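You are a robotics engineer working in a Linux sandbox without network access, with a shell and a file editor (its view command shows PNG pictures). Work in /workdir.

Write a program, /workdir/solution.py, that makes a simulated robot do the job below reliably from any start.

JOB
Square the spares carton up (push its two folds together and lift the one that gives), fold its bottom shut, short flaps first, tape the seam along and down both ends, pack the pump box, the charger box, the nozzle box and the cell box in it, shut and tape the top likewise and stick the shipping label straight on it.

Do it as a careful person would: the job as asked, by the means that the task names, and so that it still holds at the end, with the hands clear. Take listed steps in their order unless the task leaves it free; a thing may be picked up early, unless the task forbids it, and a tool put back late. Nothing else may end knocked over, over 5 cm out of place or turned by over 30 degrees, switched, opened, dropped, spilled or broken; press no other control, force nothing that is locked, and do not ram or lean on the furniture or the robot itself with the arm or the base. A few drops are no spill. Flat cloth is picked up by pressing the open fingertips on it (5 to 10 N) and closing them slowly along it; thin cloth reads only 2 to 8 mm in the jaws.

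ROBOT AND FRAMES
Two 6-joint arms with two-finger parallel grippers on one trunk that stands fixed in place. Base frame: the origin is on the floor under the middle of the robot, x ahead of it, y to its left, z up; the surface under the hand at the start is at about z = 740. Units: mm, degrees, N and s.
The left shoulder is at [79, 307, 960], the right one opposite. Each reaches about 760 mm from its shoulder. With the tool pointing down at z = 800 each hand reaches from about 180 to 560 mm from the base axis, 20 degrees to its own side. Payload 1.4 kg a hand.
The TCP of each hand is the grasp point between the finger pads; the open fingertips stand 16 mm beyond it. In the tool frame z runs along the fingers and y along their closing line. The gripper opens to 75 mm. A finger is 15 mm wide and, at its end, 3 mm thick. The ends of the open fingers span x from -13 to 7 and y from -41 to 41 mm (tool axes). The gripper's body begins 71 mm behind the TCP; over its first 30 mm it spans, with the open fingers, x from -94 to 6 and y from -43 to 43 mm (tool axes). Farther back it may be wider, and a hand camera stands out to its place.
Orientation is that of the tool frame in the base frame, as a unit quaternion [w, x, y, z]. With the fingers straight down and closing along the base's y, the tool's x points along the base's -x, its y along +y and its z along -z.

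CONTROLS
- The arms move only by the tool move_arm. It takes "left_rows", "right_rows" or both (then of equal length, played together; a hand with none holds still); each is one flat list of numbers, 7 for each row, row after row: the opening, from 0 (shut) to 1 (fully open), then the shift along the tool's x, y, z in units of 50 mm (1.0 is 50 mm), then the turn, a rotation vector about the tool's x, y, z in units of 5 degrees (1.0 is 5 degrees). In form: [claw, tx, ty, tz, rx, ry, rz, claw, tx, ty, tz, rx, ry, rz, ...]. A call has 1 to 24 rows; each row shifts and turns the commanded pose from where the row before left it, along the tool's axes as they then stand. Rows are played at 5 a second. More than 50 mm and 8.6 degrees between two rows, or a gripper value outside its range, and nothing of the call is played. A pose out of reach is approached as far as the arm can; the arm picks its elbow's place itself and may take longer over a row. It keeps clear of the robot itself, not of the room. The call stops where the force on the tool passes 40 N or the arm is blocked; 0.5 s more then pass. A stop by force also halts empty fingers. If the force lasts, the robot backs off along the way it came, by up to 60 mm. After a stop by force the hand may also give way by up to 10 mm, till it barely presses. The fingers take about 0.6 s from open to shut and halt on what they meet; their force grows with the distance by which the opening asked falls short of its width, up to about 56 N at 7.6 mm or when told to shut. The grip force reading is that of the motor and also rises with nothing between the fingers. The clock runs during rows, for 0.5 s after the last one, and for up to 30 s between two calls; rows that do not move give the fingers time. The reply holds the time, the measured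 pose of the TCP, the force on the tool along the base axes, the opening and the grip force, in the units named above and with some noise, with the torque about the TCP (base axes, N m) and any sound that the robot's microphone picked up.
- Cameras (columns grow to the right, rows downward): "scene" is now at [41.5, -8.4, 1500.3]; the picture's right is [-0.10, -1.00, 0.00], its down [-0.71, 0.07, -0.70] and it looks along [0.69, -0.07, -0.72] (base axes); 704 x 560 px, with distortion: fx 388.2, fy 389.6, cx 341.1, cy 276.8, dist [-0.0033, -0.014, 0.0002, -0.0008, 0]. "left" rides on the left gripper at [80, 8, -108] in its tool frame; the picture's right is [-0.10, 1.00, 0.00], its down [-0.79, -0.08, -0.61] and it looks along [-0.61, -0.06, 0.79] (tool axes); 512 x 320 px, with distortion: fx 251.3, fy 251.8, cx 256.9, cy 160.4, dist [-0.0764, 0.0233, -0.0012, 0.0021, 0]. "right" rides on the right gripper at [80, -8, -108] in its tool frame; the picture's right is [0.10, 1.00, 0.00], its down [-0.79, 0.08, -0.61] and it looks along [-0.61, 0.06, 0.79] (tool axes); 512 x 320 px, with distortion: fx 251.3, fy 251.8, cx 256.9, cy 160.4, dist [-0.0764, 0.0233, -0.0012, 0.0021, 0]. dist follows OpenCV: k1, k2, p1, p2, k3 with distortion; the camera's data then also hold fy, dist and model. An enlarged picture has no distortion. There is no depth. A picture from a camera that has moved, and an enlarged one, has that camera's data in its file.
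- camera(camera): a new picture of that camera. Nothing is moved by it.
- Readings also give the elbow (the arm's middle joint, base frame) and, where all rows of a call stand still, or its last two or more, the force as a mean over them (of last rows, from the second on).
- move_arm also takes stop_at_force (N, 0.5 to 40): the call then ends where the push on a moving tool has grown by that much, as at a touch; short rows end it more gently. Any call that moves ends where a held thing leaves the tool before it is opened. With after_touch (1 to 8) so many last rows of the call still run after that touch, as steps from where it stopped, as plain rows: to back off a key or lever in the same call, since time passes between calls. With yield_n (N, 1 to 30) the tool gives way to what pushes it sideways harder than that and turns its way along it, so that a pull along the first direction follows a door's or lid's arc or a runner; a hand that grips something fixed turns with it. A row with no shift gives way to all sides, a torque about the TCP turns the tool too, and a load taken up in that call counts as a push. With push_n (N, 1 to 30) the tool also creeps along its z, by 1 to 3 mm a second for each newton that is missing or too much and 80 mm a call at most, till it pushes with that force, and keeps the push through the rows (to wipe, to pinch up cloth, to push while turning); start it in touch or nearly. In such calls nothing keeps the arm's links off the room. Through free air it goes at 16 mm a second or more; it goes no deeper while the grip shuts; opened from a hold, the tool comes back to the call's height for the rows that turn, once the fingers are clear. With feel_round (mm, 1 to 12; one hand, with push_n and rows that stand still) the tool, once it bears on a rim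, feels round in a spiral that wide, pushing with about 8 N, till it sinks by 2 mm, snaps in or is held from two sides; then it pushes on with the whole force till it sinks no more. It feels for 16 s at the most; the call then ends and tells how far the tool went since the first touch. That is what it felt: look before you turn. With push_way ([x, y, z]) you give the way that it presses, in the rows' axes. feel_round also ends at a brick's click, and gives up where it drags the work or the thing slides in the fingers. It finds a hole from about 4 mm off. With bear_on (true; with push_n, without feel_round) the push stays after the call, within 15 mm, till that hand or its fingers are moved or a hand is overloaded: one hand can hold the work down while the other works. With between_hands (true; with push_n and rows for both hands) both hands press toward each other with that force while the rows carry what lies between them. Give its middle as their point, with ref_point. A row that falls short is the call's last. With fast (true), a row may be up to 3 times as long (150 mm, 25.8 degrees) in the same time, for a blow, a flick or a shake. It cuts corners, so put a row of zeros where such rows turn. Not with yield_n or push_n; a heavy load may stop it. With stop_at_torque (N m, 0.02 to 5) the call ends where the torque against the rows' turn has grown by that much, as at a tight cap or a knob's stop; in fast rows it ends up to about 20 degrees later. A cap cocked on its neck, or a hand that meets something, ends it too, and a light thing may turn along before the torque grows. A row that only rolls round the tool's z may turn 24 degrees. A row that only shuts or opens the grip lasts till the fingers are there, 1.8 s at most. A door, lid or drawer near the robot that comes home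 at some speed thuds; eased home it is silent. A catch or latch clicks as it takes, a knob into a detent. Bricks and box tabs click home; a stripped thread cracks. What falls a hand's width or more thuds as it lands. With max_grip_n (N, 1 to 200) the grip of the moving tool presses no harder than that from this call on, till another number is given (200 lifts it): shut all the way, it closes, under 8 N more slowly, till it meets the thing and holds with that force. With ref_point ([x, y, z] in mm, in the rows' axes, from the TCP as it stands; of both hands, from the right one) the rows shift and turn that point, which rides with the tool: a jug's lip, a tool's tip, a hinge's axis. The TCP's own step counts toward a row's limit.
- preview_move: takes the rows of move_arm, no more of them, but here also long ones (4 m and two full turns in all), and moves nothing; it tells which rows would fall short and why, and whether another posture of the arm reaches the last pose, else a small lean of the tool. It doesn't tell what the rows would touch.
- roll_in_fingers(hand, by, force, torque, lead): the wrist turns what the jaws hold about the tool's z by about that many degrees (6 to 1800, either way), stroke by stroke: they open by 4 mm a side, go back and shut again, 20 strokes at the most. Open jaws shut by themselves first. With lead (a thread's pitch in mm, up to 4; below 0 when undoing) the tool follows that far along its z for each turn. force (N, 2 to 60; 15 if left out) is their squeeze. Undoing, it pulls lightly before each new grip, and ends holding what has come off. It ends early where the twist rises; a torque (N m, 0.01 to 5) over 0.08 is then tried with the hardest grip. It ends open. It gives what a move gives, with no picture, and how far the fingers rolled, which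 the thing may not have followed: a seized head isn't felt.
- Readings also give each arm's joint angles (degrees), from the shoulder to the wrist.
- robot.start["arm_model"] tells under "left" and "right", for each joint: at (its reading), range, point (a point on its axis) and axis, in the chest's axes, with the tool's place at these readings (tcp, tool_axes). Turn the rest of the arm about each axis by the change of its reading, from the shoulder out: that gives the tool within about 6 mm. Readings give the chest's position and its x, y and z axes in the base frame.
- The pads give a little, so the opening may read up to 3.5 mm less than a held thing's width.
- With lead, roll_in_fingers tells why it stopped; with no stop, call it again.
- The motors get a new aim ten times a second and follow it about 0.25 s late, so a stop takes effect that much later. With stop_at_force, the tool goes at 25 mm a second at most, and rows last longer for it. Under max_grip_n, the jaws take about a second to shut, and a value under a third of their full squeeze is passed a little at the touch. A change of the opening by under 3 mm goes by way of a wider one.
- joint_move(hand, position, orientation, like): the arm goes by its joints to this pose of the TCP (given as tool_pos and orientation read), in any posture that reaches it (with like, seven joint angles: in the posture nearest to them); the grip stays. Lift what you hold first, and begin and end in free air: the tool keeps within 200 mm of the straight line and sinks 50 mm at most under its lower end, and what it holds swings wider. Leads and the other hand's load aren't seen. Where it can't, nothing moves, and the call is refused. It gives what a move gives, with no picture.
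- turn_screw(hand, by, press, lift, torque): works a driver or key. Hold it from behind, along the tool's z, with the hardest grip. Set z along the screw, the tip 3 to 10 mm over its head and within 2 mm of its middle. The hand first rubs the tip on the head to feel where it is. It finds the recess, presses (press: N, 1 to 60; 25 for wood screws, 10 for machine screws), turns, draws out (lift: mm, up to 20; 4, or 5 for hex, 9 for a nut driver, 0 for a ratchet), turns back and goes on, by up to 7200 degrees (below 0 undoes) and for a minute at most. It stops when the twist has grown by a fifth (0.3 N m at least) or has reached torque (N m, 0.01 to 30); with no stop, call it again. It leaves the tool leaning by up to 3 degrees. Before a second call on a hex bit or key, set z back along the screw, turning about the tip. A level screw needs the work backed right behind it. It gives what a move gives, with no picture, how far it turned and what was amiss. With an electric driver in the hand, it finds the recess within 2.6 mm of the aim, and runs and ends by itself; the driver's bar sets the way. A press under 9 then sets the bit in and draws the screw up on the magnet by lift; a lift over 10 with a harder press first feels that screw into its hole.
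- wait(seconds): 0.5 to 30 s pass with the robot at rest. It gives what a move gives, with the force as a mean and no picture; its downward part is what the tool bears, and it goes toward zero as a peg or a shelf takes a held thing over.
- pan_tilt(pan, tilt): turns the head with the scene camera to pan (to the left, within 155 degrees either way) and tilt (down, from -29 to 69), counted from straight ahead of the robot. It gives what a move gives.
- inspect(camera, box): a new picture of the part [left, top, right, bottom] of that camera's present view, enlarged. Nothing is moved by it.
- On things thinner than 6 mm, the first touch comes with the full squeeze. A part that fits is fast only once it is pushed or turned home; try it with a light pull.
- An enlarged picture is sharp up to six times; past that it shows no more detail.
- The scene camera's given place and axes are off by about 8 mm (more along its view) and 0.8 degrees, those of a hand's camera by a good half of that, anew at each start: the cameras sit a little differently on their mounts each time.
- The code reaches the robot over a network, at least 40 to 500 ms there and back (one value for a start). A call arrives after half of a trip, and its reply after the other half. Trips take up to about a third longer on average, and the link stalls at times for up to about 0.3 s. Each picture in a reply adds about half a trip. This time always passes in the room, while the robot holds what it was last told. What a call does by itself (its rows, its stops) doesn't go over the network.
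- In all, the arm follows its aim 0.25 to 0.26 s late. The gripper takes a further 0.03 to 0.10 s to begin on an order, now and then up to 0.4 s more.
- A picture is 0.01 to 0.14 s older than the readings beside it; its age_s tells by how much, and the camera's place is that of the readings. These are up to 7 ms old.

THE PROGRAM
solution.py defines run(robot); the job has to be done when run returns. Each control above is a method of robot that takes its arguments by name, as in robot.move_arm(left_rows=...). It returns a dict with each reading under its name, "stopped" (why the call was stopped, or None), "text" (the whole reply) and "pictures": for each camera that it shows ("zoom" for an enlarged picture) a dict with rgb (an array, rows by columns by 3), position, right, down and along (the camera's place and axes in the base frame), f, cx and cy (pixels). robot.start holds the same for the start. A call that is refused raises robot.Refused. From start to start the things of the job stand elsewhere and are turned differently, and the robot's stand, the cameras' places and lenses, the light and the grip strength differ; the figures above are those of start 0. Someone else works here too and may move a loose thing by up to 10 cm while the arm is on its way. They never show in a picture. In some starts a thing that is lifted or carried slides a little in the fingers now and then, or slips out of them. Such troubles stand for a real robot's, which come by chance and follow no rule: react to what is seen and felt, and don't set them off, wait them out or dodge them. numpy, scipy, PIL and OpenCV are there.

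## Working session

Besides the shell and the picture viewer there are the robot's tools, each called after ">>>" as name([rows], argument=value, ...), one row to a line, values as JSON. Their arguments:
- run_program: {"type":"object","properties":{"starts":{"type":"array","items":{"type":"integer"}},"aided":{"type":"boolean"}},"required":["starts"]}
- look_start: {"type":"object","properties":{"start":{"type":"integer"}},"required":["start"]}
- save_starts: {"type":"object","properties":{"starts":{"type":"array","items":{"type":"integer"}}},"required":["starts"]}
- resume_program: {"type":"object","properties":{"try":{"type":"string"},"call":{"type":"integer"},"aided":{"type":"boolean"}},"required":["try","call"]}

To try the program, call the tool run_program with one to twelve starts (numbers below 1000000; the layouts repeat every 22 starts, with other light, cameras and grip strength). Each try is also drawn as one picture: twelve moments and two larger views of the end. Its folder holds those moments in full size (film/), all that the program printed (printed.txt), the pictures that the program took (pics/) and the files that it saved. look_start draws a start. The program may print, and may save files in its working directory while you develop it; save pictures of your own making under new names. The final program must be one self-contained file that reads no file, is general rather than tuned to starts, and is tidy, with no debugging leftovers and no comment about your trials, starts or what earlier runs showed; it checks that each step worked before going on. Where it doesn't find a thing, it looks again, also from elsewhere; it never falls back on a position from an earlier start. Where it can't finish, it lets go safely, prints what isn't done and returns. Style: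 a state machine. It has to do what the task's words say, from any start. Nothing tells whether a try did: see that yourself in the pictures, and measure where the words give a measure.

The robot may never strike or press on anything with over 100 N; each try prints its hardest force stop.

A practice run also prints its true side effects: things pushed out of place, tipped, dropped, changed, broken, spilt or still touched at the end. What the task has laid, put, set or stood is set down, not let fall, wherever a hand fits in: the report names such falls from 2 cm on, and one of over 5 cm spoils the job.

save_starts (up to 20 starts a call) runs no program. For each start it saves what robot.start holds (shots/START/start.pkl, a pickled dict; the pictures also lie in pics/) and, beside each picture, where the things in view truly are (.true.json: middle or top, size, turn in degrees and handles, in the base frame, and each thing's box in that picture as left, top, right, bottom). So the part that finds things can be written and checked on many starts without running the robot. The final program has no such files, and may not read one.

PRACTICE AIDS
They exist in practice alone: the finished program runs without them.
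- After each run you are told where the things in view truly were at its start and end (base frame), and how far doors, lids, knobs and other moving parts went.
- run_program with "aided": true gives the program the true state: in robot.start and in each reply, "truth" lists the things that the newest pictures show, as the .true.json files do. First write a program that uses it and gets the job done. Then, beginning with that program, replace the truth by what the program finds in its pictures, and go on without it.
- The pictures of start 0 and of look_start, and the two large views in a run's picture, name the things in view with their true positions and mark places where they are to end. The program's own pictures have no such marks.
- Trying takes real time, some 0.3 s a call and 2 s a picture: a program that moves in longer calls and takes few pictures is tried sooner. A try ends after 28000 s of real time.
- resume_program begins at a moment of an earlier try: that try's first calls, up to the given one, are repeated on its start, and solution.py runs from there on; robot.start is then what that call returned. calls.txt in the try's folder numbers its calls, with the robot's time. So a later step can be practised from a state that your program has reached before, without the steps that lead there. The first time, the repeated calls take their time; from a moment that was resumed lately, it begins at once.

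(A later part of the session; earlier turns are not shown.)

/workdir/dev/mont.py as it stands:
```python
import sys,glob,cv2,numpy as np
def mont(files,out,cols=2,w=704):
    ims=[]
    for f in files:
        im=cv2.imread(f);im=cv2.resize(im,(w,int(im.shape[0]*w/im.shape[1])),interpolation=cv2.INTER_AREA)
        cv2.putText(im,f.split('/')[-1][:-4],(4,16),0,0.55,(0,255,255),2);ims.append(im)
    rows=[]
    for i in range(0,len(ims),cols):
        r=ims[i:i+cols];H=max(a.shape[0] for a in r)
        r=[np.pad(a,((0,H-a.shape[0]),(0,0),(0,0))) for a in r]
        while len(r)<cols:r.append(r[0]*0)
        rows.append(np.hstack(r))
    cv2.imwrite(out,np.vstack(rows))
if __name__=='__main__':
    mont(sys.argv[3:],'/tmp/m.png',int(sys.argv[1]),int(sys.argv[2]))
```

```bash
cd /workdir; cat src/1_geom.py | sed -n 1,118p | grep -v '^\s*$' | head -110; cat src/2_arm.py | grep -v '^\s*$'
```

```text
"""Squares the spares carton up, shuts and tapes its bottom, packs it, shuts and tapes its top, labels it.
The job is a state machine (class Job). Each state looks with the head camera, plans the hands' poses
against a model of the room, acts, and looks again to see whether the step worked.
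Units: mm, degrees, N; base frame unless said otherwise.
"""
import itertools
import math
from collections import Counter, namedtuple
import cv2
import numpy as np
from scipy.optimize import least_squares, minimize
from scipy.sparse.csgraph import dijkstra
from scipy.spatial.distance import cdist
from scipy.spatial.transform import Rotation
# ---------------------------------------------------------------------------------------------- geometry
EYE = np.eye(3)
AHEAD, LEFT, UP = EYE
TABLE_Z = 740.0
Block = namedtuple("Block", "centre axes half")
class Trouble(Exception):
    """A step did not go as it should."""
def vec(*parts):
    return np.array(parts, float)
def unit(v):
    v = np.asarray(v, float)
    return v / np.linalg.norm(v, axis=-1, keepdims=True)
def cos_sin(degrees):
    return np.cos(np.radians(degrees)), np.sin(np.radians(degrees))
def wrap(degrees, period=360):
    return (degrees + period / 2) % period - period / 2
def heading(v):
    return math.degrees(math.atan2(v[1], v[0]))
def turn(axis, degrees):
    """Rotation about an axis; an array of angles gives an array of rotations."""
    x, y, z = unit(axis)
    cross = np.array([[0, -z, y], [z, 0, -x], [-y, x, 0]])
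    c, s = cos_sin(np.asarray(degrees, float)[..., None, None])
    return EYE + s * cross + (1 - c) * (cross @ cross)
def yawed(degrees):
    return turn(UP, degrees)
def rotation_vector(axes):
    return np.degrees(Rotation.from_matrix(axes).as_rotvec())
def rotation_of(vector):
    return Rotation.from_rotvec(np.radians(vector)).as_matrix()
def tool_axes(pointing, closing):
    """Tool frame whose fingers lie along pointing and close as nearly as may be along closing."""
    z = unit(pointing)
    y = unit(closing - z * (closing @ z))
    return np.column_stack([np.cross(y, z), y, z])
def string_of_balls(start, end, count, radius):
    """Balls (x, y, z, radius) along a line; start and end may be arrays of points."""
    share = np.linspace(0, 1, count)[:, None]
    centres = np.asarray(start, float)[..., None, :] * (1 - share) + np.asarray(end, float)[..., None, :] * share
    return np.concatenate([centres, np.full(centres.shape[:-1] + (1,), float(radius))], -1)
def placed(balls, origin, axes):
    """Balls given in a frame, moved to where that frame (or each of an array of frames) stands."""
    centres = balls[:, :3] @ np.swapaxes(axes, -1, -2) + origin[..., None, :]
    return np.concatenate([centres, np.broadcast_to(balls[:, 3:], centres.shape[:-1] + (1,))], -1)
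def gaps_to_blocks(balls, blocks):
    """Each ball's distance from the nearest block, below zero inside one."""
    nearest = np.full(balls.shape[:-1], 1e3, np.float32)
    points = balls[..., :3].astype(np.float32).reshape(-1, 3).T
    for block in blocks:
        axes = block.axes.T.astype(np.float32)
        out = np.abs(axes @ points - (axes @ block.centre)[:, None].astype(np.float32))
        out -= block.half[:, None].astype(np.float32)
        gap = np.sqrt((np.maximum(out, 0) ** 2).sum(0)) + np.minimum(out.max(0), 0)
        np.minimum(nearest, gap.reshape(nearest.shape), out=nearest)
    return nearest - balls[..., 3]
def thinned(balls):
    """Fewer balls that fill about the same room."""
    balls = balls.reshape(-1, 4)
    balls = balls[np.argsort(-balls[:, 3])]
    return balls[np.unique((balls[:, :3] // 24).astype(int), axis=0, return_index=True)[1]] + vec(0, 0, 0, 4)
def gaps_to_balls(balls, others):
    """Each ball's distance from the nearest of the other balls."""
    points = balls[..., :3].reshape(-1, 3)
    gaps = [(cdist(part, others[:, :3]) - others[:, 3]).min(1) for part in np.array_split(points, 1 + len(points) // 2000)]
    return np.concatenate(gaps).reshape(balls.shape[:-1]) - balls[..., 3]
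# ---------------------------------------------------------------------------------------------- the arms
JOINT_LOW = vec(-148, -88, 26, -88, 2, -118)
JOINT_HIGH = vec(173, 118, 175, 88, 178, 118)
JOINT_STIFFNESS = vec(80, 80, 80, 10, 10, 10)  # N m per radian
WRIST_GIVE = 13.0  # where the fourth joint stays farther than this from its aim, the arm counts as blocked
JOINT_TRAVEL = vec(1.0, 0.9, 0.7, 0.5, 0.4, 0.25)  # how much a degree of each joint counts in a route
ARM_DOUBT = vec(5, 5, 4, 0.5, 0.5, 0.8, 0.8, 0.8, 1.8, 1.8, 1.5)  # the usual size of Arm.correct's errors
UPPER_ARM, FOREARM, WRIST, HAND = vec(0, 0, 264), vec(245, 0, 60), vec(74, 0, 0), vec(166.3, 0, -44)
LEVEL = np.array([[0, 0, 1], [0, 1, 0], [-1, 0, 0.0]])  # tool axes with the fingers pointing ahead
FINGERTIP = vec(0, 0, 13.5)
TIP_HALF = vec(6, 3, 0)  # half the size of the shut fingertips
FULL_OPENING = 75.0
FINGER_EDGES = unit([(0, 0.3, -1), (0, -0.3, -1), (-0.97, 0.3, -1), (-0.97, -0.3, -1)])  # from the tip; they are slippery
TRUNK = [Block(vec(-100, 0, 600), EYE, vec(260, 440, 293)), Block(vec(-35, 0, 1200), EYE, vec(30, 35, 310)),
         Block(vec(10, 0, 1490), EYE, vec(55, 70, 50))]
Load = namedtuple("Load", "balls weight middle width", defaults=(0.0,))  # what a hand holds, in the tool frame
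NO_LOAD = Load(np.zeros((0, 4)), 0.0, np.zeros(3))
# One moment of a contact: the fingertip (or the finger named by finger, -1 or 1 along the tool's y) lies
# on point and pushes with force; into is the direction into the surface.
# how tells whether any part of the finger will do, only its tip, or only its tip so square on that it grips.
ANYHOW, BY_TIP, GRIPPING = range(3)
Touch = namedtuple("Touch", "point into force blocks opening finger how", defaults=(0.0, 0, BY_TIP))
Plan = namedtuple("Plan", "free pressing touches cost")  # joint angles without and with the push
def hand_balls(side, opening):
    """The gripper in the tool frame, without the last 14 mm of its fingers."""
    parts = [string_of_balls((-44, 0, -110), (-44, 0, -166), 2, 35),
             string_of_balls((15, 0, -118), (55, 8 * side, -118), 3, 8), [[82, 8 * side, -116, 18]]]
    for x in (-4, -44, -84):
        parts += [string_of_balls((x, -38, z), (x, 38, z), 2, 10) for z in (-68, -91)]
    outline = np.vstack([np.linspace((6, 2), (6, -58), 7), np.linspace((-19, 2), (-90, -58), 9),
                         np.linspace((-12, -12), (-40, -54), 4)])
    x, z = outline.T
    for y in (-1, 1):
        parts.append(np.column_stack([x, y * (opening / 2 + 3 + (16 - z) * 0.31), z, 0 * z]))
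        if opening > 10:
            parts.append(np.column_stack([x, y * opening / 2 + 0 * z, z, 0 * z])[:16:2])
    return np.vstack(parts)
class Arm:
    """One arm: its geometry, what it was last told and what it holds."""
    def __init__(self, name):
        self.name = name
        self.side = 1 if name == "left" else -1
        self.correct(np.zeros(len(ARM_DOUBT)))
        self.told = self.read = None
        self.opening = FULL_OPENING
        self.width = FULL_OPENING
        self.load = NO_LOAD
    def correct(self, errors):
        """Takes over how the arm differs from its drawing: its base's shift and tilt, its joints' zeros."""
        self.base = vec(60, 300 * self.side, 960) + errors[:3]
        self.tilt = rotation_of(vec(*errors[3:5], 0))
        self.offsets = errors[5:]
    def chain(self, q):
        """The tool's place and axes, the joints' places and the joints' axes."""
        q = q + self.offsets
        way = -self.side
        axes = self.tilt @ yawed(way * q[..., 0])
        hinge = axes[..., 1]
        shoulder = self.base + axes @ vec(20, 0, 0)
        axes = axes @ turn(LEFT, q[..., 1])
        elbow = shoulder + axes @ UPPER_ARM
        axes = axes @ turn(LEFT, q[..., 2] - 90)
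        wrist = elbow + axes @ FOREARM
        axes = axes @ turn(LEFT, q[..., 3])
        knuckle, swing = wrist + axes @ WRIST, -way * axes[..., 2]
        axes = axes @ yawed(-way * (q[..., 4] - 90)) @ turn(AHEAD, way * q[..., 5])
        points = [self.base + 0 * elbow, shoulder, elbow, wrist, knuckle, knuckle]
        lines = [way * UP + 0 * elbow, hinge, hinge, hinge, swing, way * axes[..., 0]]
        return knuckle + axes @ HAND, axes @ LEVEL, np.stack(points, -2), np.stack(lines, -2)
    def pose(self, q=None):
        return self.chain(self.read if q is None else q)[:2]
    def tip(self, q=None):
        place, axes = self.pose(q)
        return place + axes @ FINGERTIP
    def joints(self, place, axes):
        """Joint angles for poses; for a pose out of reach the elbow comes out straight, past its limit."""
        way = -self.side
        knuckle = (place - axes @ (LEVEL.T @ HAND) - self.base) @ self.tilt
        swing = np.degrees(np.arctan2(knuckle[..., 1], knuckle[..., 0]))
        rest = yawed(-swing) @ self.tilt.T @ axes @ LEVEL.T
        bend = np.degrees(np.arcsin(np.clip(rest[..., 1, 0], -1, 1)))
        pitch = np.degrees(np.arctan2(-rest[..., 2, 0], rest[..., 0, 0]))
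        roll = np.degrees(np.arctan2(-rest[..., 1, 2], rest[..., 1, 1]))
        c, s = cos_sin(pitch)
        out = np.hypot(knuckle[..., 0], knuckle[..., 1]) - 20 - WRIST[0] * c
        high = knuckle[..., 2] + WRIST[0] * s
        span, upper, fore = np.hypot(out, high), UPPER_ARM[2], np.linalg.norm(FOREARM)
        def corner(a, b, opposite):
            return np.degrees(np.arccos(np.clip((a * a + b * b - opposite * opposite) / (2 * a * b), -1, 1)))
        lift = np.degrees(np.arctan2(out, high)) - corner(upper, span, fore)
        elbow = 180 - corner(upper, fore, span) + math.degrees(math.atan2(FOREARM[2], FOREARM[0]))
        q = np.stack([way * swing, lift, elbow, wrap(pitch - lift - elbow + 90), 90 - way * bend, way * roll], -1)
        return q - self.offsets
    @staticmethod
    def play_left(q):
        """Degrees to the nearest joint limit."""
        return np.minimum(q - JOINT_LOW, JOINT_HIGH - q).min(-1)
    def give(self, q, point, force):
        """How far the soft joints give way when the hand exerts force at point."""
        _, _, points, lines = self.chain(q)
        torque = (np.cross(np.asarray(point)[..., None, :] - points, force) * lines).sum(-1) / 1000
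        return np.degrees(torque / JOINT_STIFFNESS)
    def bearing(self, q):
        """What has to be told for the arm to stand at q with its load."""
        place, axes = self.pose(q)
        return q + self.give(q, place + axes @ self.load.middle, UP * self.load.weight)
    def push(self, point):
        """The force exerted at point, reckoned from how far the joints have given way."""
        weight = 1 / vec(0.4, 0.4, 0.4, 0.06, 0.06, 0.06) * np.radians(JOINT_STIFFNESS)
        each = np.column_stack([self.give(self.read, point, force) * weight for force in EYE])
        return np.linalg.lstsq(each, (self.told - self.bearing(self.read)) * weight, rcond=None)[0]
    def balls(self, q=None, opening=None):
        """The arm and its load as balls, and for each the share of the usual clearance that it needs."""
        place, axes, points, _ = self.chain(self.read if q is None else q)
        hand = hand_balls(self.side, self.width if opening is None else opening)
        balls = np.concatenate([placed(np.vstack([hand, self.load.balls]), place, axes),
                                string_of_balls(points[..., 4, :], points[..., 3, :], 2, 36),
                                string_of_balls(points[..., 3, :], points[..., 2, :], 6, 42)], -2)
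        need = np.ones(balls.shape[-2])
        need[:len(hand)] = np.minimum(1, 0.1 + (16 - hand[:, 2]) / 100)
        return balls, need
    def clearance(self, q, blocks, others=None, opening=None):
        """Distance from the blocks and, less a wider berth, from the other arm's balls."""
        balls, need = self.balls(q, opening)
        gap = (gaps_to_blocks(balls, list(blocks) + TRUNK) / need).min(-1)
        if others is not None:
            gap = np.minimum(gap, (gaps_to_balls(balls, others) / need).min(-1) - 15)
        return gap
    def berth(self, q, blocks, others):
        """Like clearance, but the plain distance of any part, the fingertips too."""
        tips = string_of_balls(FINGERTIP - LEFT * self.width / 2, FINGERTIP + LEFT * self.width / 2, 2, 5)
        balls = np.concatenate([self.balls(q)[0], placed(tips, *self.pose(q))], -2)
        return np.minimum(gaps_to_blocks(balls, list(blocks) + TRUNK), gaps_to_balls(balls, others) - 15).min(-1)
    def any_axes(self, near):
        """A spread of the tool orientations that this arm can take near a point."""
        bend, pitch, roll = np.array(list(itertools.product(range(-77, 78, 11), range(-10, 111, 10),
                                                            range(-110, 111, 20)))).T
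        return yawed(heading(near - self.base)) @ turn(LEFT, pitch) @ yawed(bend) @ turn(AHEAD, roll) @ LEVEL
    def cost(self, free, pressing, blocks, others=None, opening=None, wanted=True):
        """How tight each of some postures is: well under 1 is roomy, 5 is touching or at a joint's limit."""
        play = np.minimum(self.play_left(free), self.play_left(pressing))
        cost = np.full(play.shape, 1e6)
        able = (play > 0) & wanted
        if able.any():
            gap = self.clearance(free[able], blocks, others, opening)
            twist = (pressing - free)[able]
            cost[able] = (np.exp(np.minimum((11 - gap) / 7, 12)) + np.exp((5 - play[able]) / 4)
                          + (twist ** 2).sum(-1) / 2000 + np.clip(np.abs(twist[..., 3]) - WRIST_GIVE + 2, 0, 8) / 2)
        return cost
    def touching(self, touch, axes):
        """Joint angles, without and with the push, for a touch made with the tool turned to axes."""
        tip = touch.point - touch.into * (np.abs(touch.into @ axes) @ TIP_HALF)[..., None]
        free = self.joints(tip - axes @ (FINGERTIP + vec(0, touch.finger * touch.opening / 2, 0)), axes)
        return free, free + self.give(free, tip, touch.force)
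    def plan(self, touches, choices=None, others=None, swivel=24):
        """The roomiest run of tool orientations for a run of touches.
        choices holds the orientations allowed (one array, or one for each touch, matched by index), others
        the other arm's balls at each touch; the choice changes by swivel degrees a touch at the most.
        """
        if choices is None:
            choices = self.any_axes(touches[len(touches) // 2].point)
        if np.ndim(choices) == 3:
            choices = [choices] * len(touches)
        flat = choices[0].reshape(-1, 9)
        total, came_from, postures = None, [], []
        for k, touch in enumerate(touches):
            postures.append(self.touching(touch, choices[k]))
            cost = np.zeros(len(choices[k]))
            if touch.how != ANYHOW:
                rake = np.degrees(np.arcsin((-touch.into @ choices[k] @ FINGER_EDGES.T).min(-1)))
                cost += np.exp((10 - rake) / 6)
            if touch.how == GRIPPING:
                slant = np.degrees(np.arccos(choices[k][..., 2] @ touch.into * 0.9999))
                cost += np.exp(np.minimum(slant - 33, 50) / 5)
            cost += self.cost(*postures[-1], touch.blocks, None if others is None else others[k], touch.opening,
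                              cost < 8)
            if total is not None:
                best = np.argsort(total)[:300]
                apart = np.degrees(np.arccos(np.clip((flat @ flat[best].T - 1) / 2, -1, 1)))
                ways = total[best] + np.where(apart <= swivel + 0.5, 0.15 * (apart / 20) ** 2, 1e6)
                came_from.append(best[ways.argmin(1)])
                cost = cost + ways.min(1)
            total = cost
        picks = [int(total.argmin())]
        for back in reversed(came_from):
            picks.insert(0, back[picks[0]])
        return Plan(*(np.array([postures[k][part][i] for k, i in enumerate(picks)]) for part in (0, 1)),
                    touches, float(total.min()) / len(touches))
    def shifted(self, q, shift):
        place, axes = self.pose(q)
        return self.joints(place + shift, axes)
    def nudged(self, q, shift):
        """Like shifted for a short way, but with the wrist kept still."""
        place, _, points, lines = self.chain(q)
        rates = np.cross(lines[:3], place - points[:3]).T
        return q + np.append(np.degrees(np.linalg.solve(rates, shift)), np.zeros(3))
    def route(self, goal, blocks, others):
        """Joint angles that lead from where the arm is to goal, clear of everything; None if there are none."""
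        ends = np.array([np.clip(self.read, JOINT_LOW, JOINT_HIGH), goal])
        end_places, end_gaps = self.pose(ends)[0], self.berth(ends, blocks, others)
        def clear(q):
            near = cdist(self.pose(q)[0], end_places) * 0.15 + end_gaps - 1.5
            return self.berth(q, blocks, others) >= np.minimum(22, near.min(1))
        def leg_clear(a, b):
            return clear(np.linspace(a, b, 2 + int(np.abs((b - a) * JOINT_TRAVEL).max() / 1.5))).all()
        if leg_clear(*ends):
            return ends[1:]
        chance = np.random.default_rng(0)
        for spread in (22, 45):
            between = ends[0] + (ends[1] - ends[0]) * chance.uniform(-0.1, 1.1, (500, 1)).clip(0, 1)
            between = between + chance.normal(0, spread, (500, 6)) * chance.uniform(0.3, 1, (500, 1))
            between = between[self.play_left(between) > 3]
            nodes = np.vstack([ends, between[clear(between)][:160]])
            lengths = cdist(nodes * JOINT_TRAVEL, nodes * JOINT_TRAVEL) + 6
            known = set()
            for _ in range(400):
                before = dijkstra(lengths, indices=0, return_predecessors=True)[1]
                if before[1] < 0:
                    break
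                way = [1]
                while way[0]:
                    way.insert(0, before[way[0]])
                for a, b in zip(way, way[1:]):
                    if (a, b) not in known and not leg_clear(nodes[a], nodes[b]):
                        lengths[a, b] = lengths[b, a] = 0
                        break
                    known.add((a, b))
                else:
                    return nodes[way[1:]]
        return None
```

```bash
cd /workdir; cat src/3_things.py src/4_body.py | grep -v '^\s*$'; cat dev/hooks.py | grep -v '^\s*$'
```

```text
# ---------------------------------------------------------------------------------------------- the things
HALF_LENGTH, HALF_WIDTH, HALF_HEIGHT = 121.75, 86.75, 50.75  # the carton, to the middle of its card
CARD = 3.5
FLAP = 86.0
SHORT_HINGE = 47.0
SIDES = {"left": (0, 1), "right": (0, -1), "far": (1, 0), "near": (-1, 0)}  # outward, across and along
SHORT_FLAPS, LONG_FLAPS = ("left", "right"), ("far", "near")
def sheet(start, end, reach):
    """The four corners of a sheet that reaches out from the edge start-end."""
    return np.array([start, end, end + reach, start + reach])
def sheet_block(corners):
    first, second = corners[1] - corners[0], corners[3] - corners[0]
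    axes = np.column_stack([unit(first), unit(second), unit(np.cross(first, second))])
    return Block(corners.mean(0), axes, vec(np.linalg.norm(first), np.linalg.norm(second), CARD) / 2)
class Tube:
    """The carton as it lies on one long wall, from flat (angle 0) to square (angle 90); its far end may be shut."""
    def __init__(self, x, y, yaw, angle, shut=False):
        self.foot = vec(x, y, TABLE_Z + CARD / 2)  # the middle of the wall that lies on the table
        self.yaw, self.angle, self.shut = yaw, angle, shut
        self.ahead, self.along = yawed(yaw)[:, 0], yawed(yaw)[:, 1]
    def bent(self, angle, shove=0.0):
        """The same at another angle, and shoved to the right."""
        return Tube(*(self.foot - self.along * shove)[:2], self.yaw, angle)
    def slope(self):
        c, s = cos_sin(self.angle)
        return UP * s - self.along * c
    def on_wall(self, side, up):
        """A point on the outside of the left (1) or right (-1) wall, and the direction into that wall."""
        into = side * np.cross(self.ahead, self.slope())
        return self.foot + self.along * side * HALF_LENGTH + self.slope() * up - into * CARD / 2, into
    def sheets(self):
        low = [self.foot + self.along * side * HALF_LENGTH for side in (1, -1)]
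        high = [corner + self.slope() * 2 * HALF_WIDTH + UP * max(0, CARD - self.angle / 4) for corner in low]
        walls = ((low[0], low[1], HALF_HEIGHT), (high[0], high[1], HALF_HEIGHT),
                 (low[0], high[0], SHORT_HINGE), (low[1], high[1], SHORT_HINGE))
        return [sheet(a - self.ahead * (hinge + FLAP), b - self.ahead * (hinge + FLAP),
                      self.ahead * (2 * hinge + FLAP * (2 - self.shut))) for a, b, hinge in walls]
    def blocks(self):
        return [sheet_block(corners) for corners in self.sheets()]
    def middle(self):
        return self.foot + self.slope() * HALF_WIDTH
class Carton:
    """The squared carton standing on its lower flaps (stilts) or on its shut bottom.
    flaps holds how far each upper flap is folded inward; yaw 0 puts the seam along the base's y, and skew
    is how far the end walls are out of square.
    """
    def __init__(self, x, y, yaw, stilts, flaps=None, skew=0.0):
        self.yaw, self.stilts, self.skew = yaw, stilts, skew
        self.centre = vec(x, y, TABLE_Z + HALF_HEIGHT + (FLAP if stilts else CARD / 2))
        self.axes = yawed(yaw)
        self.across, self.along = yawed(yaw + skew)[:, 0], self.axes[:, 1]
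        self.flaps = dict.fromkeys(SIDES, 0.0) | (flaps or {})
        self.top = self.centre + UP * (HALF_HEIGHT + CARD / 2)
    def folded(self, **flaps):
        return Carton(*self.centre[:2], self.yaw, self.stilts, self.flaps | flaps, self.skew)
    def moved(self, x, y, yaw):
        return Carton(x, y, yaw, self.stilts, self.flaps, self.skew)
    def middle(self):
        return self.centre
    def seam_patches(self):
        """Patches along the seam and down the left end, which the tape has to cover."""
        ends = [self.top + self.along * along for along in np.linspace(-112, 112, 5)]
        corner = self.top + self.along * (HALF_LENGTH + CARD / 2)
        return [sheet(a - self.across * 9, a + self.across * 9, b - a)
                for a, b in (*zip(ends, ends[1:]), (corner - UP * 8, corner - UP * 36))]
    def hinge(self, side):
        """The middle of a flap's hinge, the outward direction there, and half the hinge."""
        across, along = SIDES[side]
        middle = self.centre + self.across * across * HALF_WIDTH + self.along * along * HALF_LENGTH
        if side in SHORT_FLAPS:
            out = vec(-self.across[1], self.across[0], 0) * along
            return middle + UP * SHORT_HINGE, out, self.across * (HALF_WIDTH - CARD)
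        return middle + UP * HALF_HEIGHT, self.axes[:, 0] * across, self.along * (HALF_LENGTH - CARD / 2)
    def on_flap(self, side, up, aside=0.0):
        """A point on the outside of a flap, and the direction into the flap."""
        middle, out, half = self.hinge(side)
        c, s = cos_sin(self.flaps[side])
        into = -out * c - UP * s
        return middle + (UP * c - out * s) * up + unit(half) * aside - into * CARD / 2, into
    def flap_sheet(self, side):
        middle, out, half = self.hinge(side)
        c, s = cos_sin(self.flaps[side])
        return sheet(middle - half, middle + half, (UP * c - out * s) * FLAP)
    def wall_sheet(self, side):
        middle = self.hinge(side)[0]
        half = self.across * HALF_WIDTH if side in SHORT_FLAPS else self.along * HALF_LENGTH
        return sheet(middle - half, middle + half, UP * (TABLE_Z - middle[2]))
    def sheets(self):
        return [self.flap_sheet(side) for side in SIDES] + [self.wall_sheet(side) for side in SIDES]
    def blocks(self):
        return [sheet_block(corners) for corners in self.sheets()]
ROLLER, ROLL = vec(141, -50, 0), vec(31, 8, 0)  # in the gun's own frame
ROLLER_RADIUS = 12.5
GUN_BALLS = np.vstack([string_of_balls(ROLLER - UP * 14, ROLLER + UP * 14, 3, 13), [[112, -32, 0, 22]],
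                       [[*(ROLL + yawed(a) @ AHEAD * 27), 29] for a in range(0, 360, 45)],
                       string_of_balls((-15, -17, 0), (-140, -17, 0), 6, 16)])
class Gun:
    """The tape gun as it lies on the table; its own x runs from the handle to the roller."""
    def __init__(self, x, y, yaw):
        self.centre, self.yaw, self.axes = vec(x, y, TABLE_Z + 29), yaw, yawed(yaw)
    def blocks(self):
        parts = ((ROLL, (54, 54, 29)), ((120, -38, 0), (34, 25, 29)), ((-78, -17, 0), (76, 13, 17)))
        return [Block(self.centre + self.axes @ middle, self.axes, vec(*half)) for middle, half in parts]
class Grip:
    """Where the tool sits on a thing, in the thing's own frame; the thing's x leans the fingers, its y is pinched."""
    def __init__(self, place, lean, side, width, load):
        c, s = cos_sin(lean)
        self.place, self.axes, self.width = place, tool_axes(AHEAD * s - UP * c, LEFT * side), width
        self.load = Load(placed(load.balls, -place @ self.axes, self.axes.T), load.weight,
                         (load.middle - place) @ self.axes, width)
    def tool_pose(self, centre, axes):
        return centre + axes @ self.place, axes @ self.axes
    def thing_pose(self, place, axes):
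        axes = axes @ self.axes.T
        return place - axes @ self.place, axes
GUN_LOAD = Load(GUN_BALLS, 4.8, vec(25, 0, -3))
TAPING_GRIP = Grip(vec(-55, -17, -6), 15, -1, 22, GUN_LOAD)  # with the hand's camera toward the roll
CARRYING_GRIPS = [Grip(vec(-70, -17, -6), lean, 1, 22, GUN_LOAD) for lean in (10, 22, 34)]
def taping_axes(along, tilt):
    """The gun's axes as it rolls along a direction, roller down, its handle tilted forward by tilt."""
    c, s = cos_sin(tilt)
    x, y = -UP * c - along * s, UP * s - along * c
    return np.column_stack([x, y, np.cross(x, y)])
BOX_SIZES = {"pump": vec(105, 36, 34), "charger": vec(85, 46, 34), "nozzle": vec(70, 44, 28), "cell": vec(60, 36, 22)}
LABEL_SIZE = vec(114, 76)
LABEL_Z = 815.0
def box_block(name, x, y, yaw, floor=TABLE_Z):
    return Block(vec(x, y, floor + BOX_SIZES[name][2] / 2), yawed(yaw), BOX_SIZES[name] / 2)
def box_balls(box):
    """Balls that fill a box, or a box at each of many places."""
    length, width, height = box.half
    radius = min(width, height)
    reach = AHEAD * (length - radius)
    return placed(np.vstack([string_of_balls(LEFT * y - reach, LEFT * y + reach, 4, radius)
                             for y in (width - radius, radius - width)]), box.centre, box.axes)
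def some_of(places, index):
    return places._replace(centre=places.centre[index], axes=places.axes[index])
def box_grip(half, lean, side, depth):
    """A grip across the middle of a box of that half size, with the fingertips depth below its top."""
    c, s = cos_sin(lean)
    place = UP * (half[2] - depth) - (AHEAD * s - UP * c) * FINGERTIP[2]
    load = Load(box_balls(Block(np.zeros(3), EYE, half)), half.prod() * 8e-5, np.zeros(3))
    return Grip(place, lean, side, 2 * half[1], load)
def leaning_grips(box):
    return [box_grip(box.half, lean, side, 18) for lean in range(-45, 46, 15) for side in (1, -1)]
def blocks_of(thing):
    return [thing] if isinstance(thing, Block) else thing.blocks()
def box_corners(block):
    return block.centre + np.array(list(itertools.product((-1, 1), repeat=3))) * block.half @ block.axes.T
def leaflet_blocks(x, y, yaw):
    """The leaflet's easel, from the middle of its foot."""
    leaning = yawed(yaw) @ turn(LEFT, 20)
    return [Block(vec(x, y, TABLE_Z) + leaning @ vec(40, 0, 141), leaning, vec(40, 210, 141))]
def feeder_block(label):
    return Block(label.centre + label.axes @ vec(26, 0, -38), label.axes, vec(59, 60, 37))
def label_block(x, y, yaw, height=LABEL_Z):
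    return Block(vec(x, y, height), yawed(yaw), vec(*LABEL_SIZE / 2, 0))
def gun_red_parts(centre, axes):
    """The corners of the roll's hub and of the handle."""
    hub = ROLL + CIRCLE * 35.7 + UP * 27
    handle = np.vstack([vec(x, -17, 0) + CIRCLE[:, (2, 0, 1)] * (0, 13.4, 18.8) for x in (-154, -30)])
    return [centre + part @ axes.T for part in (hub, handle)]
# ---------------------------------------------------------------------------------------------- moving
class Body:
    """Sends joint paths to the robot and keeps its readings."""
    def __init__(self, robot):
        self.robot = robot
        self.left, self.right = self.arms = Arm("left"), Arm("right")
        self.sounds = ""
        self.take(robot.start)
        for arm in self.arms:
            arm.told = arm.read
    def other(self, arm):
        return self.right if arm is self.left else self.left
    def span(self):
        """How far the two hands' fingertips are apart."""
        return np.linalg.norm(self.left.tip() - self.right.tip())
    def take(self, reply):
        for arm in self.arms:
            if arm.name + "_joint angles" in reply:
                arm.read = np.delete(np.array(reply[arm.name + "_joint angles"], float), 2)
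                arm.width = reply[arm.name + "_grip_width"]
        self.sounds += str(reply.get("heard") or "")
        return reply
    def wait(self, seconds):
        self.take(self.robot.wait(seconds=seconds))
    def reset(self, arm):
        """Tells the arm to stand where it is, so that the commanded pose is known again."""
        q = np.clip(arm.read, JOINT_LOW + 1, JOINT_HIGH - 1)
        place, axes = Arm(arm.name).pose(q)
        x, y, z, w = Rotation.from_matrix(axes).as_quat().tolist()
        try:
            self.take(self.robot.joint_move(hand=arm.name, position=place.tolist(), orientation=[w, x, y, z],
                                            like=np.insert(q, 2, 0).tolist()))
        except self.robot.Refused:
            return
        arm.told = q
    @staticmethod
    def rows(arm, joints, opening):
        """move_arm's rows that take the arm's commanded pose through these joint angles."""
        places, axes = Arm(arm.name).pose(np.vstack([arm.told, joints]))
        shifts = np.einsum("ni,nij->nj", np.diff(places, axis=0), axes[:-1]) / 50
        swings = rotation_vector(np.swapaxes(axes[:-1], 1, 2) @ axes[1:]) / 5
        return np.column_stack([np.full(len(shifts), opening / FULL_OPENING), shifts, swings])
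    @staticmethod
    def spread(starts, paths, pace):
        """Cuts paths of equally many legs into rows of about pace mm."""
        rows = {arm: [] for arm in paths}
        for k in range(len(next(iter(paths.values())))):
            legs = {arm: (path[k - 1] if k else starts[arm], path[k]) for arm, path in paths.items()}
            count = 1
            for arm, (a, b) in legs.items():
                places, axes = arm.pose(np.linspace(a, b, 9))
                shift = np.linalg.norm(np.diff(places, axis=0), axis=1).max()
                swing = np.linalg.norm(rotation_vector(np.swapaxes(axes[:-1], 1, 2) @ axes[1:]), axis=1).max()
                count = max(count, math.ceil(8 * max(shift / pace, swing / min(8.0, pace / 3))))
            for arm, (a, b) in legs.items():
                rows[arm].extend(np.linspace(a, b, count + 1)[1:])
        return {arm: np.array(joints) for arm, joints in rows.items()}
    def move(self, paths, pace=15.0, settle=2, jolts=1, **options):
        """Plays joint paths, one for each arm named, together; then stands still for settle rows.
        It goes on after as many stops by force as jolts says.
        """
        paths = {arm: np.clip(np.reshape(path, (-1, 6)), JOINT_LOW + 0.3, JOINT_HIGH - 0.3)
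                 for arm, path in paths.items()}
        left_over = self.spread({arm: arm.told for arm in paths}, paths, pace)
        left_over = {arm: np.vstack([joints] + [joints[-1]] * settle) for arm, joints in left_over.items()}
        while len(next(iter(left_over.values()))):
            rows = {arm.name + "_rows": self.rows(arm, joints[:24], arm.opening).ravel().tolist()
                    for arm, joints in left_over.items()}
            reply = self.take(self.robot.move_arm(**rows, **options))
            for arm, joints in left_over.items():
                arm.told = arm.read if reply["stopped"] else joints[:24][-1]
            if any(arm.width < arm.load.width - 6 for arm in self.arms):
                raise Trouble("what a hand held has slipped from it")
            if reply["stopped"]:
                jolts -= "left the tool" not in reply["stopped"]
                if jolts < 0:
                    raise Trouble(reply["stopped"])
                row = int(reply["stopped"].split("row")[1].split()[0].strip(":,"))
                rest = {arm: joints[min(row, len(joints) - 1):] for arm, joints in left_over.items()}
                left_over = self.spread({arm: arm.told for arm in paths}, rest, pace + 1)
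            elif "out of reach" in reply["text"]:
                for arm in paths:
                    self.reset(arm)
                raise Trouble("a pose was out of reach")
            else:
                left_over = {arm: joints[24:] for arm, joints in left_over.items()}
    def grip(self, arm, opening, force=200):
        """Opens or shuts one hand where it stands."""
        arm.opening = opening
        self.move({arm: arm.told}, settle=6 if force < 200 else 4, max_grip_n=force)
    def trim(self, arm, q, rounds=2):
        """Goes to q in free air and takes out the sag of the joints; tells how far off it had to aim."""
        self.move({arm: arm.bearing(q)})
        for _ in range(rounds):
            miss = arm.pose(q)[0] - arm.pose()[0]
            if np.linalg.norm(miss) < 1.5:
                break
            self.move({arm: arm.shifted(arm.told, miss.clip(-12, 12))})
        return arm.pose(arm.told)[0] - arm.pose(arm.bearing(q))[0]
# ================= DEV HOOKS
import pickle, time, builtins
LOG=[]
def print(*a,**k):
    if not LOG: LOG.append(open('log.txt','w'))
    builtins.print(*a,**k,file=LOG[0],flush=True)
    t=' '.join(map(str,a))
    if len(a)==1 and not k and t[:1] not in ' +-T' and '(' not in t[:4] or t.startswith(('The ','Not done')): builtins.print(int(NOW[0]),t[:70])
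NOW=[0]
np.set_printoptions(precision=1,suppress=True,linewidth=190)
class Proxy:
    def __init__(s,r): s.r=r;s.start=r.start;s.Refused=r.Refused;s.truth={};s.t=r.start.get('t',0);s.n=0;s.last=r.start;s.eat(r.start)
    def eat(s,x):
        s.t=NOW[0]=x.get('t',s.t);s.last=x
        if 'truth' in x:
            T=x['truth'];T=T['things'] if isinstance(T,dict) else T
            s.fresh=set()
            for t in T: s.truth[t['name']]=dict(t,at=s.t)
        if x.get('stopped'): print('  !! stop',s.t,x['stopped'][:75],x.get('left_contact_force'),x.get('right_contact_force'))
        for l in x.get('text','').split('\n'):
            if 'out of reach' in l: print('  !!',l[:200])
        return x
    def __getattr__(s,k):
        f=getattr(s.r,k)
        def g(**kw): s.n+=1;return s.eat(f(**kw))
        return g
def dump(o,seen):
    if isinstance(o,(Proxy,)): return ('@proxy',)
    if isinstance(o,View): return None
    if o is NO_LOAD: return ('@noload',)
    if o is TAPING_GRIP: return ('@tg',)
    if isinstance(o,Grip) and o in CARRYING_GRIPS: return ('@cg',CARRYING_GRIPS.index(o))
    if isinstance(o,Arm) and id(o) in seen: return ('@arm',o.name)
    if isinstance(o,Body) and id(o) in seen: return ('@body',)
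    if isinstance(o,tuple) and hasattr(o,'_fields'): return ('@nt',type(o).__name__,[dump(v,seen) for v in o])
    if isinstance(o,Counter): return o
    if isinstance(o,dict): return ('@dict',[(dump(k,seen),dump(v,seen)) for k,v in o.items()])
    if isinstance(o,(list,tuple)): return ('@'+type(o).__name__,[dump(v,seen) for v in o])
    if type(o).__module__==Job.__module__ and hasattr(o,'__dict__'):
        seen.add(id(o));return ('@obj',type(o).__name__,{k:dump(v,seen) for k,v in o.__dict__.items()})
    return o
def undump(o,job,proxy):
    if not(isinstance(o,tuple) and o and isinstance(o[0],str) and o[0][0]=='@'): return o
    u=lambda v:undump(v,job,proxy);k=o[0]
    if k=='@proxy': return proxy
    if k=='@noload': return NO_LOAD
    if k=='@tg': return TAPING_GRIP
    if k=='@cg': return CARRYING_GRIPS[o[1]]
    if k=='@arm': return getattr(job.body,o[1])
    if k=='@body': return job.body
    if k=='@nt': return globals()[o[1]](*map(u,o[2]))
    if k=='@dict': return {u(a):u(b) for a,b in o[1]}
    if k=='@list': return [u(v) for v in o[1]]
    if k=='@tuple': return tuple(u(v) for v in o[1])
    C=globals()[o[1]]
    x={'Job':job,'DevJob':job,'Body':job.body,'Eyes':job.eyes,'DevEyes':job.eyes}.get(o[1]) or (getattr(job.body,o[2]['name']) if o[1]=='Arm' else C.__new__(C))
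    for a,b in o[2].items(): setattr(x,a,u(b))
    return x
def tval(P,n):
    t=P.truth.get(n);return t
def true_carton(P,guess):
    t={k[14:]:v for k,v in P.truth.items() if k.startswith('spares carton') and 'centre' in v};c=lambda n:vec(*t[n]['centre'])
    if isinstance(guess,Tube):
        w=max((k for k in t if k.endswith('wall')),key=lambda k:t[k]['at']);ang=t[w]['now'] if 'back' not in w else 180-t[w]['now']
        if guess.shut:
            f=t[''];yaw=guess.yaw+wrap(f['yaw']+90-guess.yaw,90);return Tube(*c('')[:2],yaw,90,True)
        if '' in t: return Tube(*c('')[:2],t['']['yaw']+90,ang)
        k=Tube(0,0,heading(c('left top flap')-c('left bottom flap')),ang)
        return Tube(*(c('back wall')-k.slope()*2*HALF_WIDTH)[:2],k.yaw,ang)
    up='top' if not guess.stilts else 'bottom';new=max(v['at'] for v in t.values())
    if t['']['at']<new-0.01: print('   (front wall is old)')
    yaw=guess.yaw+wrap(t['']['yaw']+90-guess.yaw,180);ex=yawed(yaw)[:,0];m=1 if (c('')-guess.centre)@ex<0 else -1
    C=c('')+ex*m*HALF_WIDTH;names={'left':'left','right':'right','front':'near' if m>0 else 'far','back':'far' if m>0 else 'near'}
    fl=dict(guess.flaps)
    for k,n in names.items():
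        if f'{k} {up} flap' in t: fl[n]=t[f'{k} {up} flap']['now']
    return Carton(*C[:2],yaw,guess.stilts,fl)
def cstr(c):
    if isinstance(c,Tube): return 'tube %s yaw %.1f ang %.1f'%(c.foot[:2],c.yaw,c.angle)
    return 'carton %s yaw %.1f '%(c.centre[:2],c.yaw)+' '.join('%s %.0f'%(k[0],v) for k,v in c.flaps.items())
def brief(P):
    t={k[14:]:v for k,v in P.truth.items() if k.startswith('spares carton') and 'centre' in v}
    if not t: return ''
    new=max(v['at'] for v in t.values());t={k:v for k,v in t.items() if v['at']==new}
    s=' '.join('%s=%g'%(''.join(w[0] for w in k.split()),v['now']) for k,v in sorted(t.items()) if 'now' in v and abs(v['now'])>2.5 and k not in('back wall','right wall'))
    f=t.get('');return (('%s y%g t%g '%(f['centre'],f['yaw'],f['tilt'])) if f else '')+s+(' (old)' if new<P.t-0.01 else '')
def cs(c): return np.r_[c.foot[:2],c.yaw,c.angle] if isinstance(c,Tube) else np.r_[c.centre[:2],c.yaw,list(c.flaps.values())]
class DevEyes(Eyes):
    def tr(s,n):
        P=s.body.robot;t=P.truth.get(n);return t if t and t['at']>=P.t-0.01 else None
    def err(s,n,c,yaw,dy=0,per=180):
        t=s.tr(n);return '%s(%.0f %.0f %.0f%s)'%(n[:3],*(c[:2]-vec(*t['centre'][:2])),wrap(yaw-t['yaw']-dy,per),' TILT%g'%t['tilt'] if t.get('tilt') else '') if t else '%s[%.0f %.0f %.0f]'%(n[:3],*c[:2],yaw)
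    def view(s,*a,**k):
        v=Eyes.view(s,*a,**k);s.dev_view=v;return v
    def table(s):
        r=Eyes.table(s);print('  table',vec(*r[0]),r[1].ravel(),end=' ');return r
    def label(s,g): l=Eyes.label(s,g);print(s.err('shipping label',l.centre,heading(l.axes[:,0]),90,360),end=' ');return l
    def stuck_label(s,c):
        l=Eyes.stuck_label(s,c);print('  label',(l.centre-c.top)@c.axes,'%.1f'%wrap(heading(l.axes[:,0])-c.yaw-90,180),s.err('shipping label',l.centre,heading(l.axes[:,0]),90));return l
    def gun(s,g): r=Eyes.gun(s,g);print(s.err('red tape gun',r.centre,r.yaw,0,360),end=' ');return r
    def box(s,n,g,but=()): r=Eyes.box(s,n,g,but);print(s.err(n+' box',r.centre,heading(r.axes[:,0])),end='\n' if n=='cell' else ' ');return r
    def packed_box(s,n,g,c):
        r=Eyes.packed_box(s,n,g,c);print('  packed',r and s.err(n+' box',r.centre,heading(r.axes[:,0])));return r
    def told(s,g,c):
        try: e='err %s'%(cs(c)-cs(true_carton(s.body.robot,g or c))).round().astype(int)
        except Exception: e=''
        print('  see',cstr(c),e,end='\n' if g else ' ')
        if LOOKS: pickle.dump((dump(g,set()),dump(c,set()),dict(s.body.robot.truth),s.mount,s.tone,s.body.robot.last['pictures']['zoom'],s.dev_view.clear.astype(np.uint8)),open('see_%06.1f.pkl'%s.body.robot.t,'wb'))
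        return c
    def carton(s,g,loose=()): return s.told(g,Eyes.carton(s,g,loose))
    def tube(s,g): return s.told(g,Eyes.tube(s,g))
    def sight(s,arm,on_table=False):
        p=arm.tip();ok=Eyes.sight(s,arm,on_table);d=np.linalg.norm(arm.tip()-p);print(('T' if on_table else '+') if ok else '-',end='%.1f'%d if d>.5 else '');return ok
    def taped(s,c):
        r=Eyes.taped(s,c);v=s.dev_view;print('  tape',np.array([v.share(v.coloured('tape'),[p]) for p in c.seam_patches()]));return r
    def missing(s,things):
        r=Eyes.missing(s,things)
        if r: print('  missing',r)
        return r
    def calibrate(s):
        m=Eyes.calibrate(s);print(' cal %d'%m,s.mount,*(['%s %s %s'%(a.base-Arm(a.name).base,rotation_vector(a.tilt)[:2],a.offsets) for a in s.body.arms] if s.sightings[-1][-1] else []));return m
class Halt(Exception): pass
class DevJob(Job):
    def come_clear(s):
        s.troubles=getattr(s,'troubles',0)+1
        if s.troubles>RECOVER: raise Halt()
        Job.come_clear(s)
    def note(s,what,plans):
        print('  plan',what,' '.join('%s %.2f (%d,%d)-(%d,%d)'%(a.name[0],p.cost,*[v for R in(a.pose(p.free[0])[1],a.pose(p.free[-1])[1]) for v in(heading(R[:,2]),-math.degrees(math.asin(R[2,2]*.99999)))]) for a,p in plans.items()))
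    def trace(s,*w):
        if w[0]=='gun':
            s.body.take(s.body.robot.camera(camera='scene'));A=s.right;o,G=TAPING_GRIP.thing_pose(*A.pose());t=s.eyes.tr('red tape gun')
            if t: print('  gun true-model',(vec(*t['centre'])-o)@s.carton.axes,{k:v for k,v in t.items() if k in('tilt','yaw','handles')},'model',heading(G[:,0]),math.degrees(math.acos(G[2,2])))
            return
        if w[0]=='roll':
            if VERBOSE is not True and 'roll' not in VERBOSE: return
            A=s.right;o,G=TAPING_GRIP.thing_pose(*A.pose());ro=o+G@ROLLER;c=s.carton;t=s.body.robot.truth['red tape gun']
            print('    roll',(ro-c.top)@c.axes,'t %.0f'%math.degrees(math.atan2(-G[:,0]@c.along,-G[2,0])),'F',A.push(ro)@c.axes,'d',(vec(*t['centre'])-o)@c.axes if t['at']==s.body.robot.t else '',s.body.sounds[:30],brief(s.body.robot)[:26]);return
        if w[0]=='pop' and (VERBOSE is True or 'pop' in VERBOSE):
            print('   ',*['%.1f'%x if isinstance(x,float) else x for x in w],*['%s tip%s F%s lag %.0f/%.0f/%.0f'%(a.name[0],a.tip(),a.push(a.tip()),np.linalg.norm(a.pose(a.told)[0]-a.pose()[0]),np.linalg.norm(rotation_vector(a.pose(a.told)[1].T@a.pose()[1])),np.abs(a.told-a.read).max()) for a in s.body.arms],brief(s.body.robot));return
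        if w[0] in('grip','set','load') and w[1]!='gun' and (VERBOSE is True or w[0] in VERBOSE):
            A=[a for a in s.body.arms if np.abs(a.told-PARKED).max()>8][-1];t=s.body.robot.truth.get(w[1]+' box');p,R=A.pose()
            if t: print('   ',*w,'tcp',p,'box-in-tool',(vec(*t['centre'])-p)@R,'dyaw %.1f'%wrap(t['yaw']-heading(R[:,0]),180),'tilt',t.get('tilt'),'F',A.push(p),'' if t['at']==s.body.robot.t else 'old')
            return
        if VERBOSE is True or w[0] in VERBOSE: print('   ',*['%.1f'%x if isinstance(x,float) else x for x in w],*['%s%s'%(a.name[0],a.push(a.tip())) for a in s.body.arms if np.abs(a.told-PARKED).max()>8],brief(s.body.robot))
def patch(job):
    if CALFROM:
        d=pickle.load(open(CALFROM,'rb'));job.eyes.sightings=[(getattr(job.body,s[0]),*s[1:]) for s in d];job.eyes.calibrate()
    job.eyes.head=None;job.eyes.turn_head(HEAD)
def run(robot):
    P=Proxy(robot);job=DevJob(P)
    job.eyes=DevEyes(job.body)
    state=job.start;saves=[]
    if RESUME:
        saves=[x for x in pickle.load(open(f'/workdir/runs/{RESUME}/states.pkl','rb')) if x[0]<=P.t+0.05]
        t,name,d,truth=saves.pop();undump(d,job,P);P.truth=truth|P.truth;state=getattr(job,STATE or name);job.body.take(robot.start);patch(job);print('resume',t,P.t,name)
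    n=0;count={}
    try:
        while state and state.__name__!=UNTIL:
            saves.append((P.t,state.__name__,dump(job,set()),dict(P.truth)));pickle.dump(saves,open('states.pkl','wb'))
            count[state.__name__]=count.get(state.__name__,0)+1
            if count[state.__name__]>MAXREP+8*(state.__name__=='pack'): print('too many '+state.__name__);break
            print('==',state.__name__,int(P.t),end=' ' if VERBOSE==() else '\n')
            state=job.step(state)
    except Halt: print('HALT')
    except Exception: import traceback;print('CRASH',1);builtins.print(traceback.format_exc()[-600:])
    saves.append((P.t,state.__name__ if state else 'end',dump(job,set()),dict(P.truth)));pickle.dump(saves,open('states.pkl','wb'))
```

```bash
cd /workdir; cat /tmp/mock.out; cat dev/build.py | head -40; ls runs/077_start21/pics | head -20; cat runs/077_start21/log.txt | head
```

```text
1 [ 387. -150.] 413s 151calls 7cpu <raise_walls: gun> <raise_walls: pump> square:0.7/0.1
2 [ 420. -250.] 437s 162calls 5cpu pop:13.1/2.6 <pop_open: charger> pop:0.2/2.6 <raise_walls: pump> square:0.8/0.1
0 [ 420. -280.] 389s 141calls 14cpu pop:0.2/3.6 square:0.7/0.2 carry:0.0/3.4
3 [ 420. -150.] 405s 149calls 5cpu pop:0.2/2.6 <raise_walls: pump> square:0.6/0.1
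5 [ 447. -150.] 388s 141calls 15cpu pop:0.8/3.0 square:0.6/0.3
4 [ 340. -160.] 405s 150calls 22cpu pop:3.9/7.1 <pop_open: gun> pop:1.1/4.0 square:0.7/0.1 carry:0.2/2.0
7 [ 420. -170.] 378s 140calls 7cpu pop:0.2/1.6 square:0.6/0.1
6 [ 439. -150.] 377s 138calls 13cpu square:0.6/0.1
9 [ 462. -160.] 407s 150calls 3cpu pop:2.2/1.8 <pop_open: pump> pop:0.2/1.6 square:0.7/0.1
#!/usr/bin/env python3
"""build.py [final] [KEY=value ...]; at=RUN:state[:k] prints the call to resume from"""
import sys,glob,pickle,py_compile,os
src=''.join(open(f).read() for f in sorted(glob.glob('/workdir/src/[0-9]*.py')))
if 'final' in sys.argv:
    open('/workdir/solution.py','w').write(src.rstrip()+'\n')
else:
    o=dict(LOOKS='True',CALFROM='None',RESUME='None',STATE='None',UNTIL='None',VERBOSE='()',MAXREP='9',RECOVER='2');extra=''
    for a in sys.argv[1:]:
        k,v=a.split('=',1)
        if k=='at':
            run,st,*n=v.split(':');run=os.path.basename(glob.glob('/workdir/runs/'+run+'*')[0])
            t=[x[0] for x in pickle.load(open(f'/workdir/runs/{run}/states.pkl','rb')) if x[1]==st][int(n[0]) if n else 0]
            c=[l.split() for l in open(f'/workdir/runs/{run}/calls.txt')];c=[x for x in c if x and x[0].isdigit() and float(x[1])<=t+0.051]
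            print('resume',run,'call',c[-1][0],c[-1][1],t);o['RESUME']=repr(run)
        elif k=='x': extra+=open('/workdir/dev/'+v).read()
        elif k in('STATE','UNTIL','CALFROM'): o[k]=repr(v)
        elif k=='VERBOSE': o[k]='True' if v=='1' else repr(tuple(v.split(',')))
        else: o[k]=v
    open('/workdir/solution.py','w').write(src+''.join(f'{k}={v}\n' for k,v in o.items())+open('/workdir/dev/hooks.py').read()+extra)
py_compile.compile('/workdir/solution.py',doraise=True)
000_left.json
000_left.png
000_right.json
000_right.png
000_scene.json
000_scene.png
008_scene.json
008_scene.png
009_zoom.json
009_zoom.png
010_zoom.json
010_zoom.png
011_zoom.json
011_zoom.png
012_zoom.json
012_zoom.png
013_zoom.json
013_zoom.png
014_zoom.json
014_zoom.png
== start 0
== survey 7
survey: the leaflet is not to be seen
== survey 9
survey: the leaflet is not to be seen
== survey 9
survey: the leaflet is not to be seen
== survey 9
survey: the leaflet is not to be seen
== survey 9
```

View /workdir/runs/077_start21/pics/009_zoom.png

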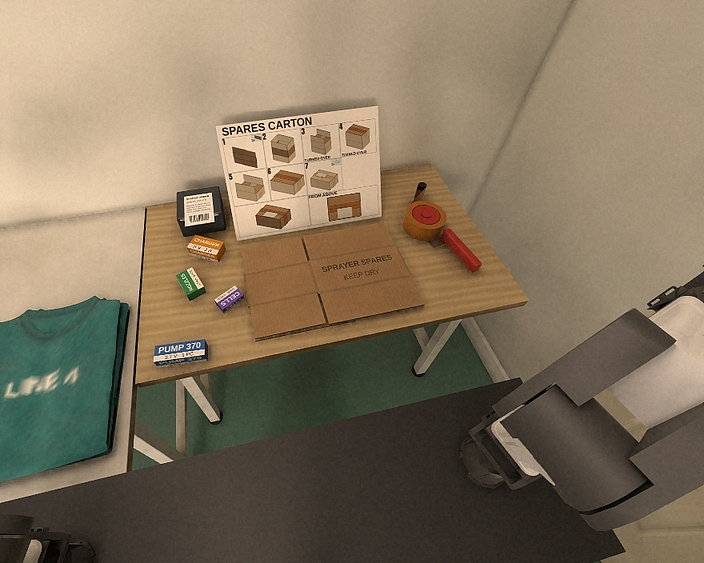

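```bash
cd /workdir; ls shots | wc -l; ls shots | tr '\n' ' '; ls runs | tail -12 | tr '\n' ' '; python3 dev/mont.py 2 700 runs/077_start2/pics/009_zoom.png runs/077_start10/pics/009_zoom.png; grep -h "table" runs/07*/log.txt | cut -c1-100 | grep "^  table" | head -20
```

```text
22
0 1 10 11 12 13 14 15 16 17 18 19 2 20 21 3 4 5 6 7 8 9 072_start18 073_start0 073_start10 073_start2 073_start6 074_start10 075_start10 076_start0 077_start10 077_start2 077_start21 077_start6   table [ 652.7 -156.6   -0. ] [ 296.5 -634.4  650.1  288.4] shi(5 13 0)   see tube [ 483.9 -122. ] 
  table [ 644.9 -165.9   -0.3] [ 292.4 -639.2  642.4  275.8] shi(-4 0 -0)   see tube [ 480.6 -131.8]
  table [ 639.5 -163.5   -0.4] [ 289.2 -631.9  636.9  279.1] shi(-7 2 -0)   see tube [ 476.3 -129.3]
  table [ 646.  -303.     0.1] [-131.2 -764.2  643.2  158.3] shi(2 -17 -1)   see tube [ 476.7 -215.2
  table [ 645.9 -301.7    0.2] [-131.  -764.3  643.2  158.8] shi(2 -17 -1)   see tube [ 476.9 -216.4
  table [ 645.7 -284.3    0.1] [-134.7 -742.2  643.   175.1] shi(2 -0 -0)   see tube [ 477.7 -202.2]
  table [ 640.4 -283.8    0.2] [-135.7 -739.1  637.7  173.9] shi(-4 -0 -0)   see tube [ 474.3 -200.2
  table [ 656.8 -167.1   -0.8] [ 326.2 -623.8  654.4  281.2] shi(-18 4 -0)   see tube [ 502.4 -116. 
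  table [ 672.6 -179.1   -0.8] [ 337.8 -644.3  670.2  269.4] shi(-4 -8 -0)   see tube [ 514.9 -127.3
  table [ 669.7 -179.6   -0.7] [ 336.1 -643.7  667.3  269.5] shi(-7 -8 -0)   see tube [ 512.8 -128.2
```

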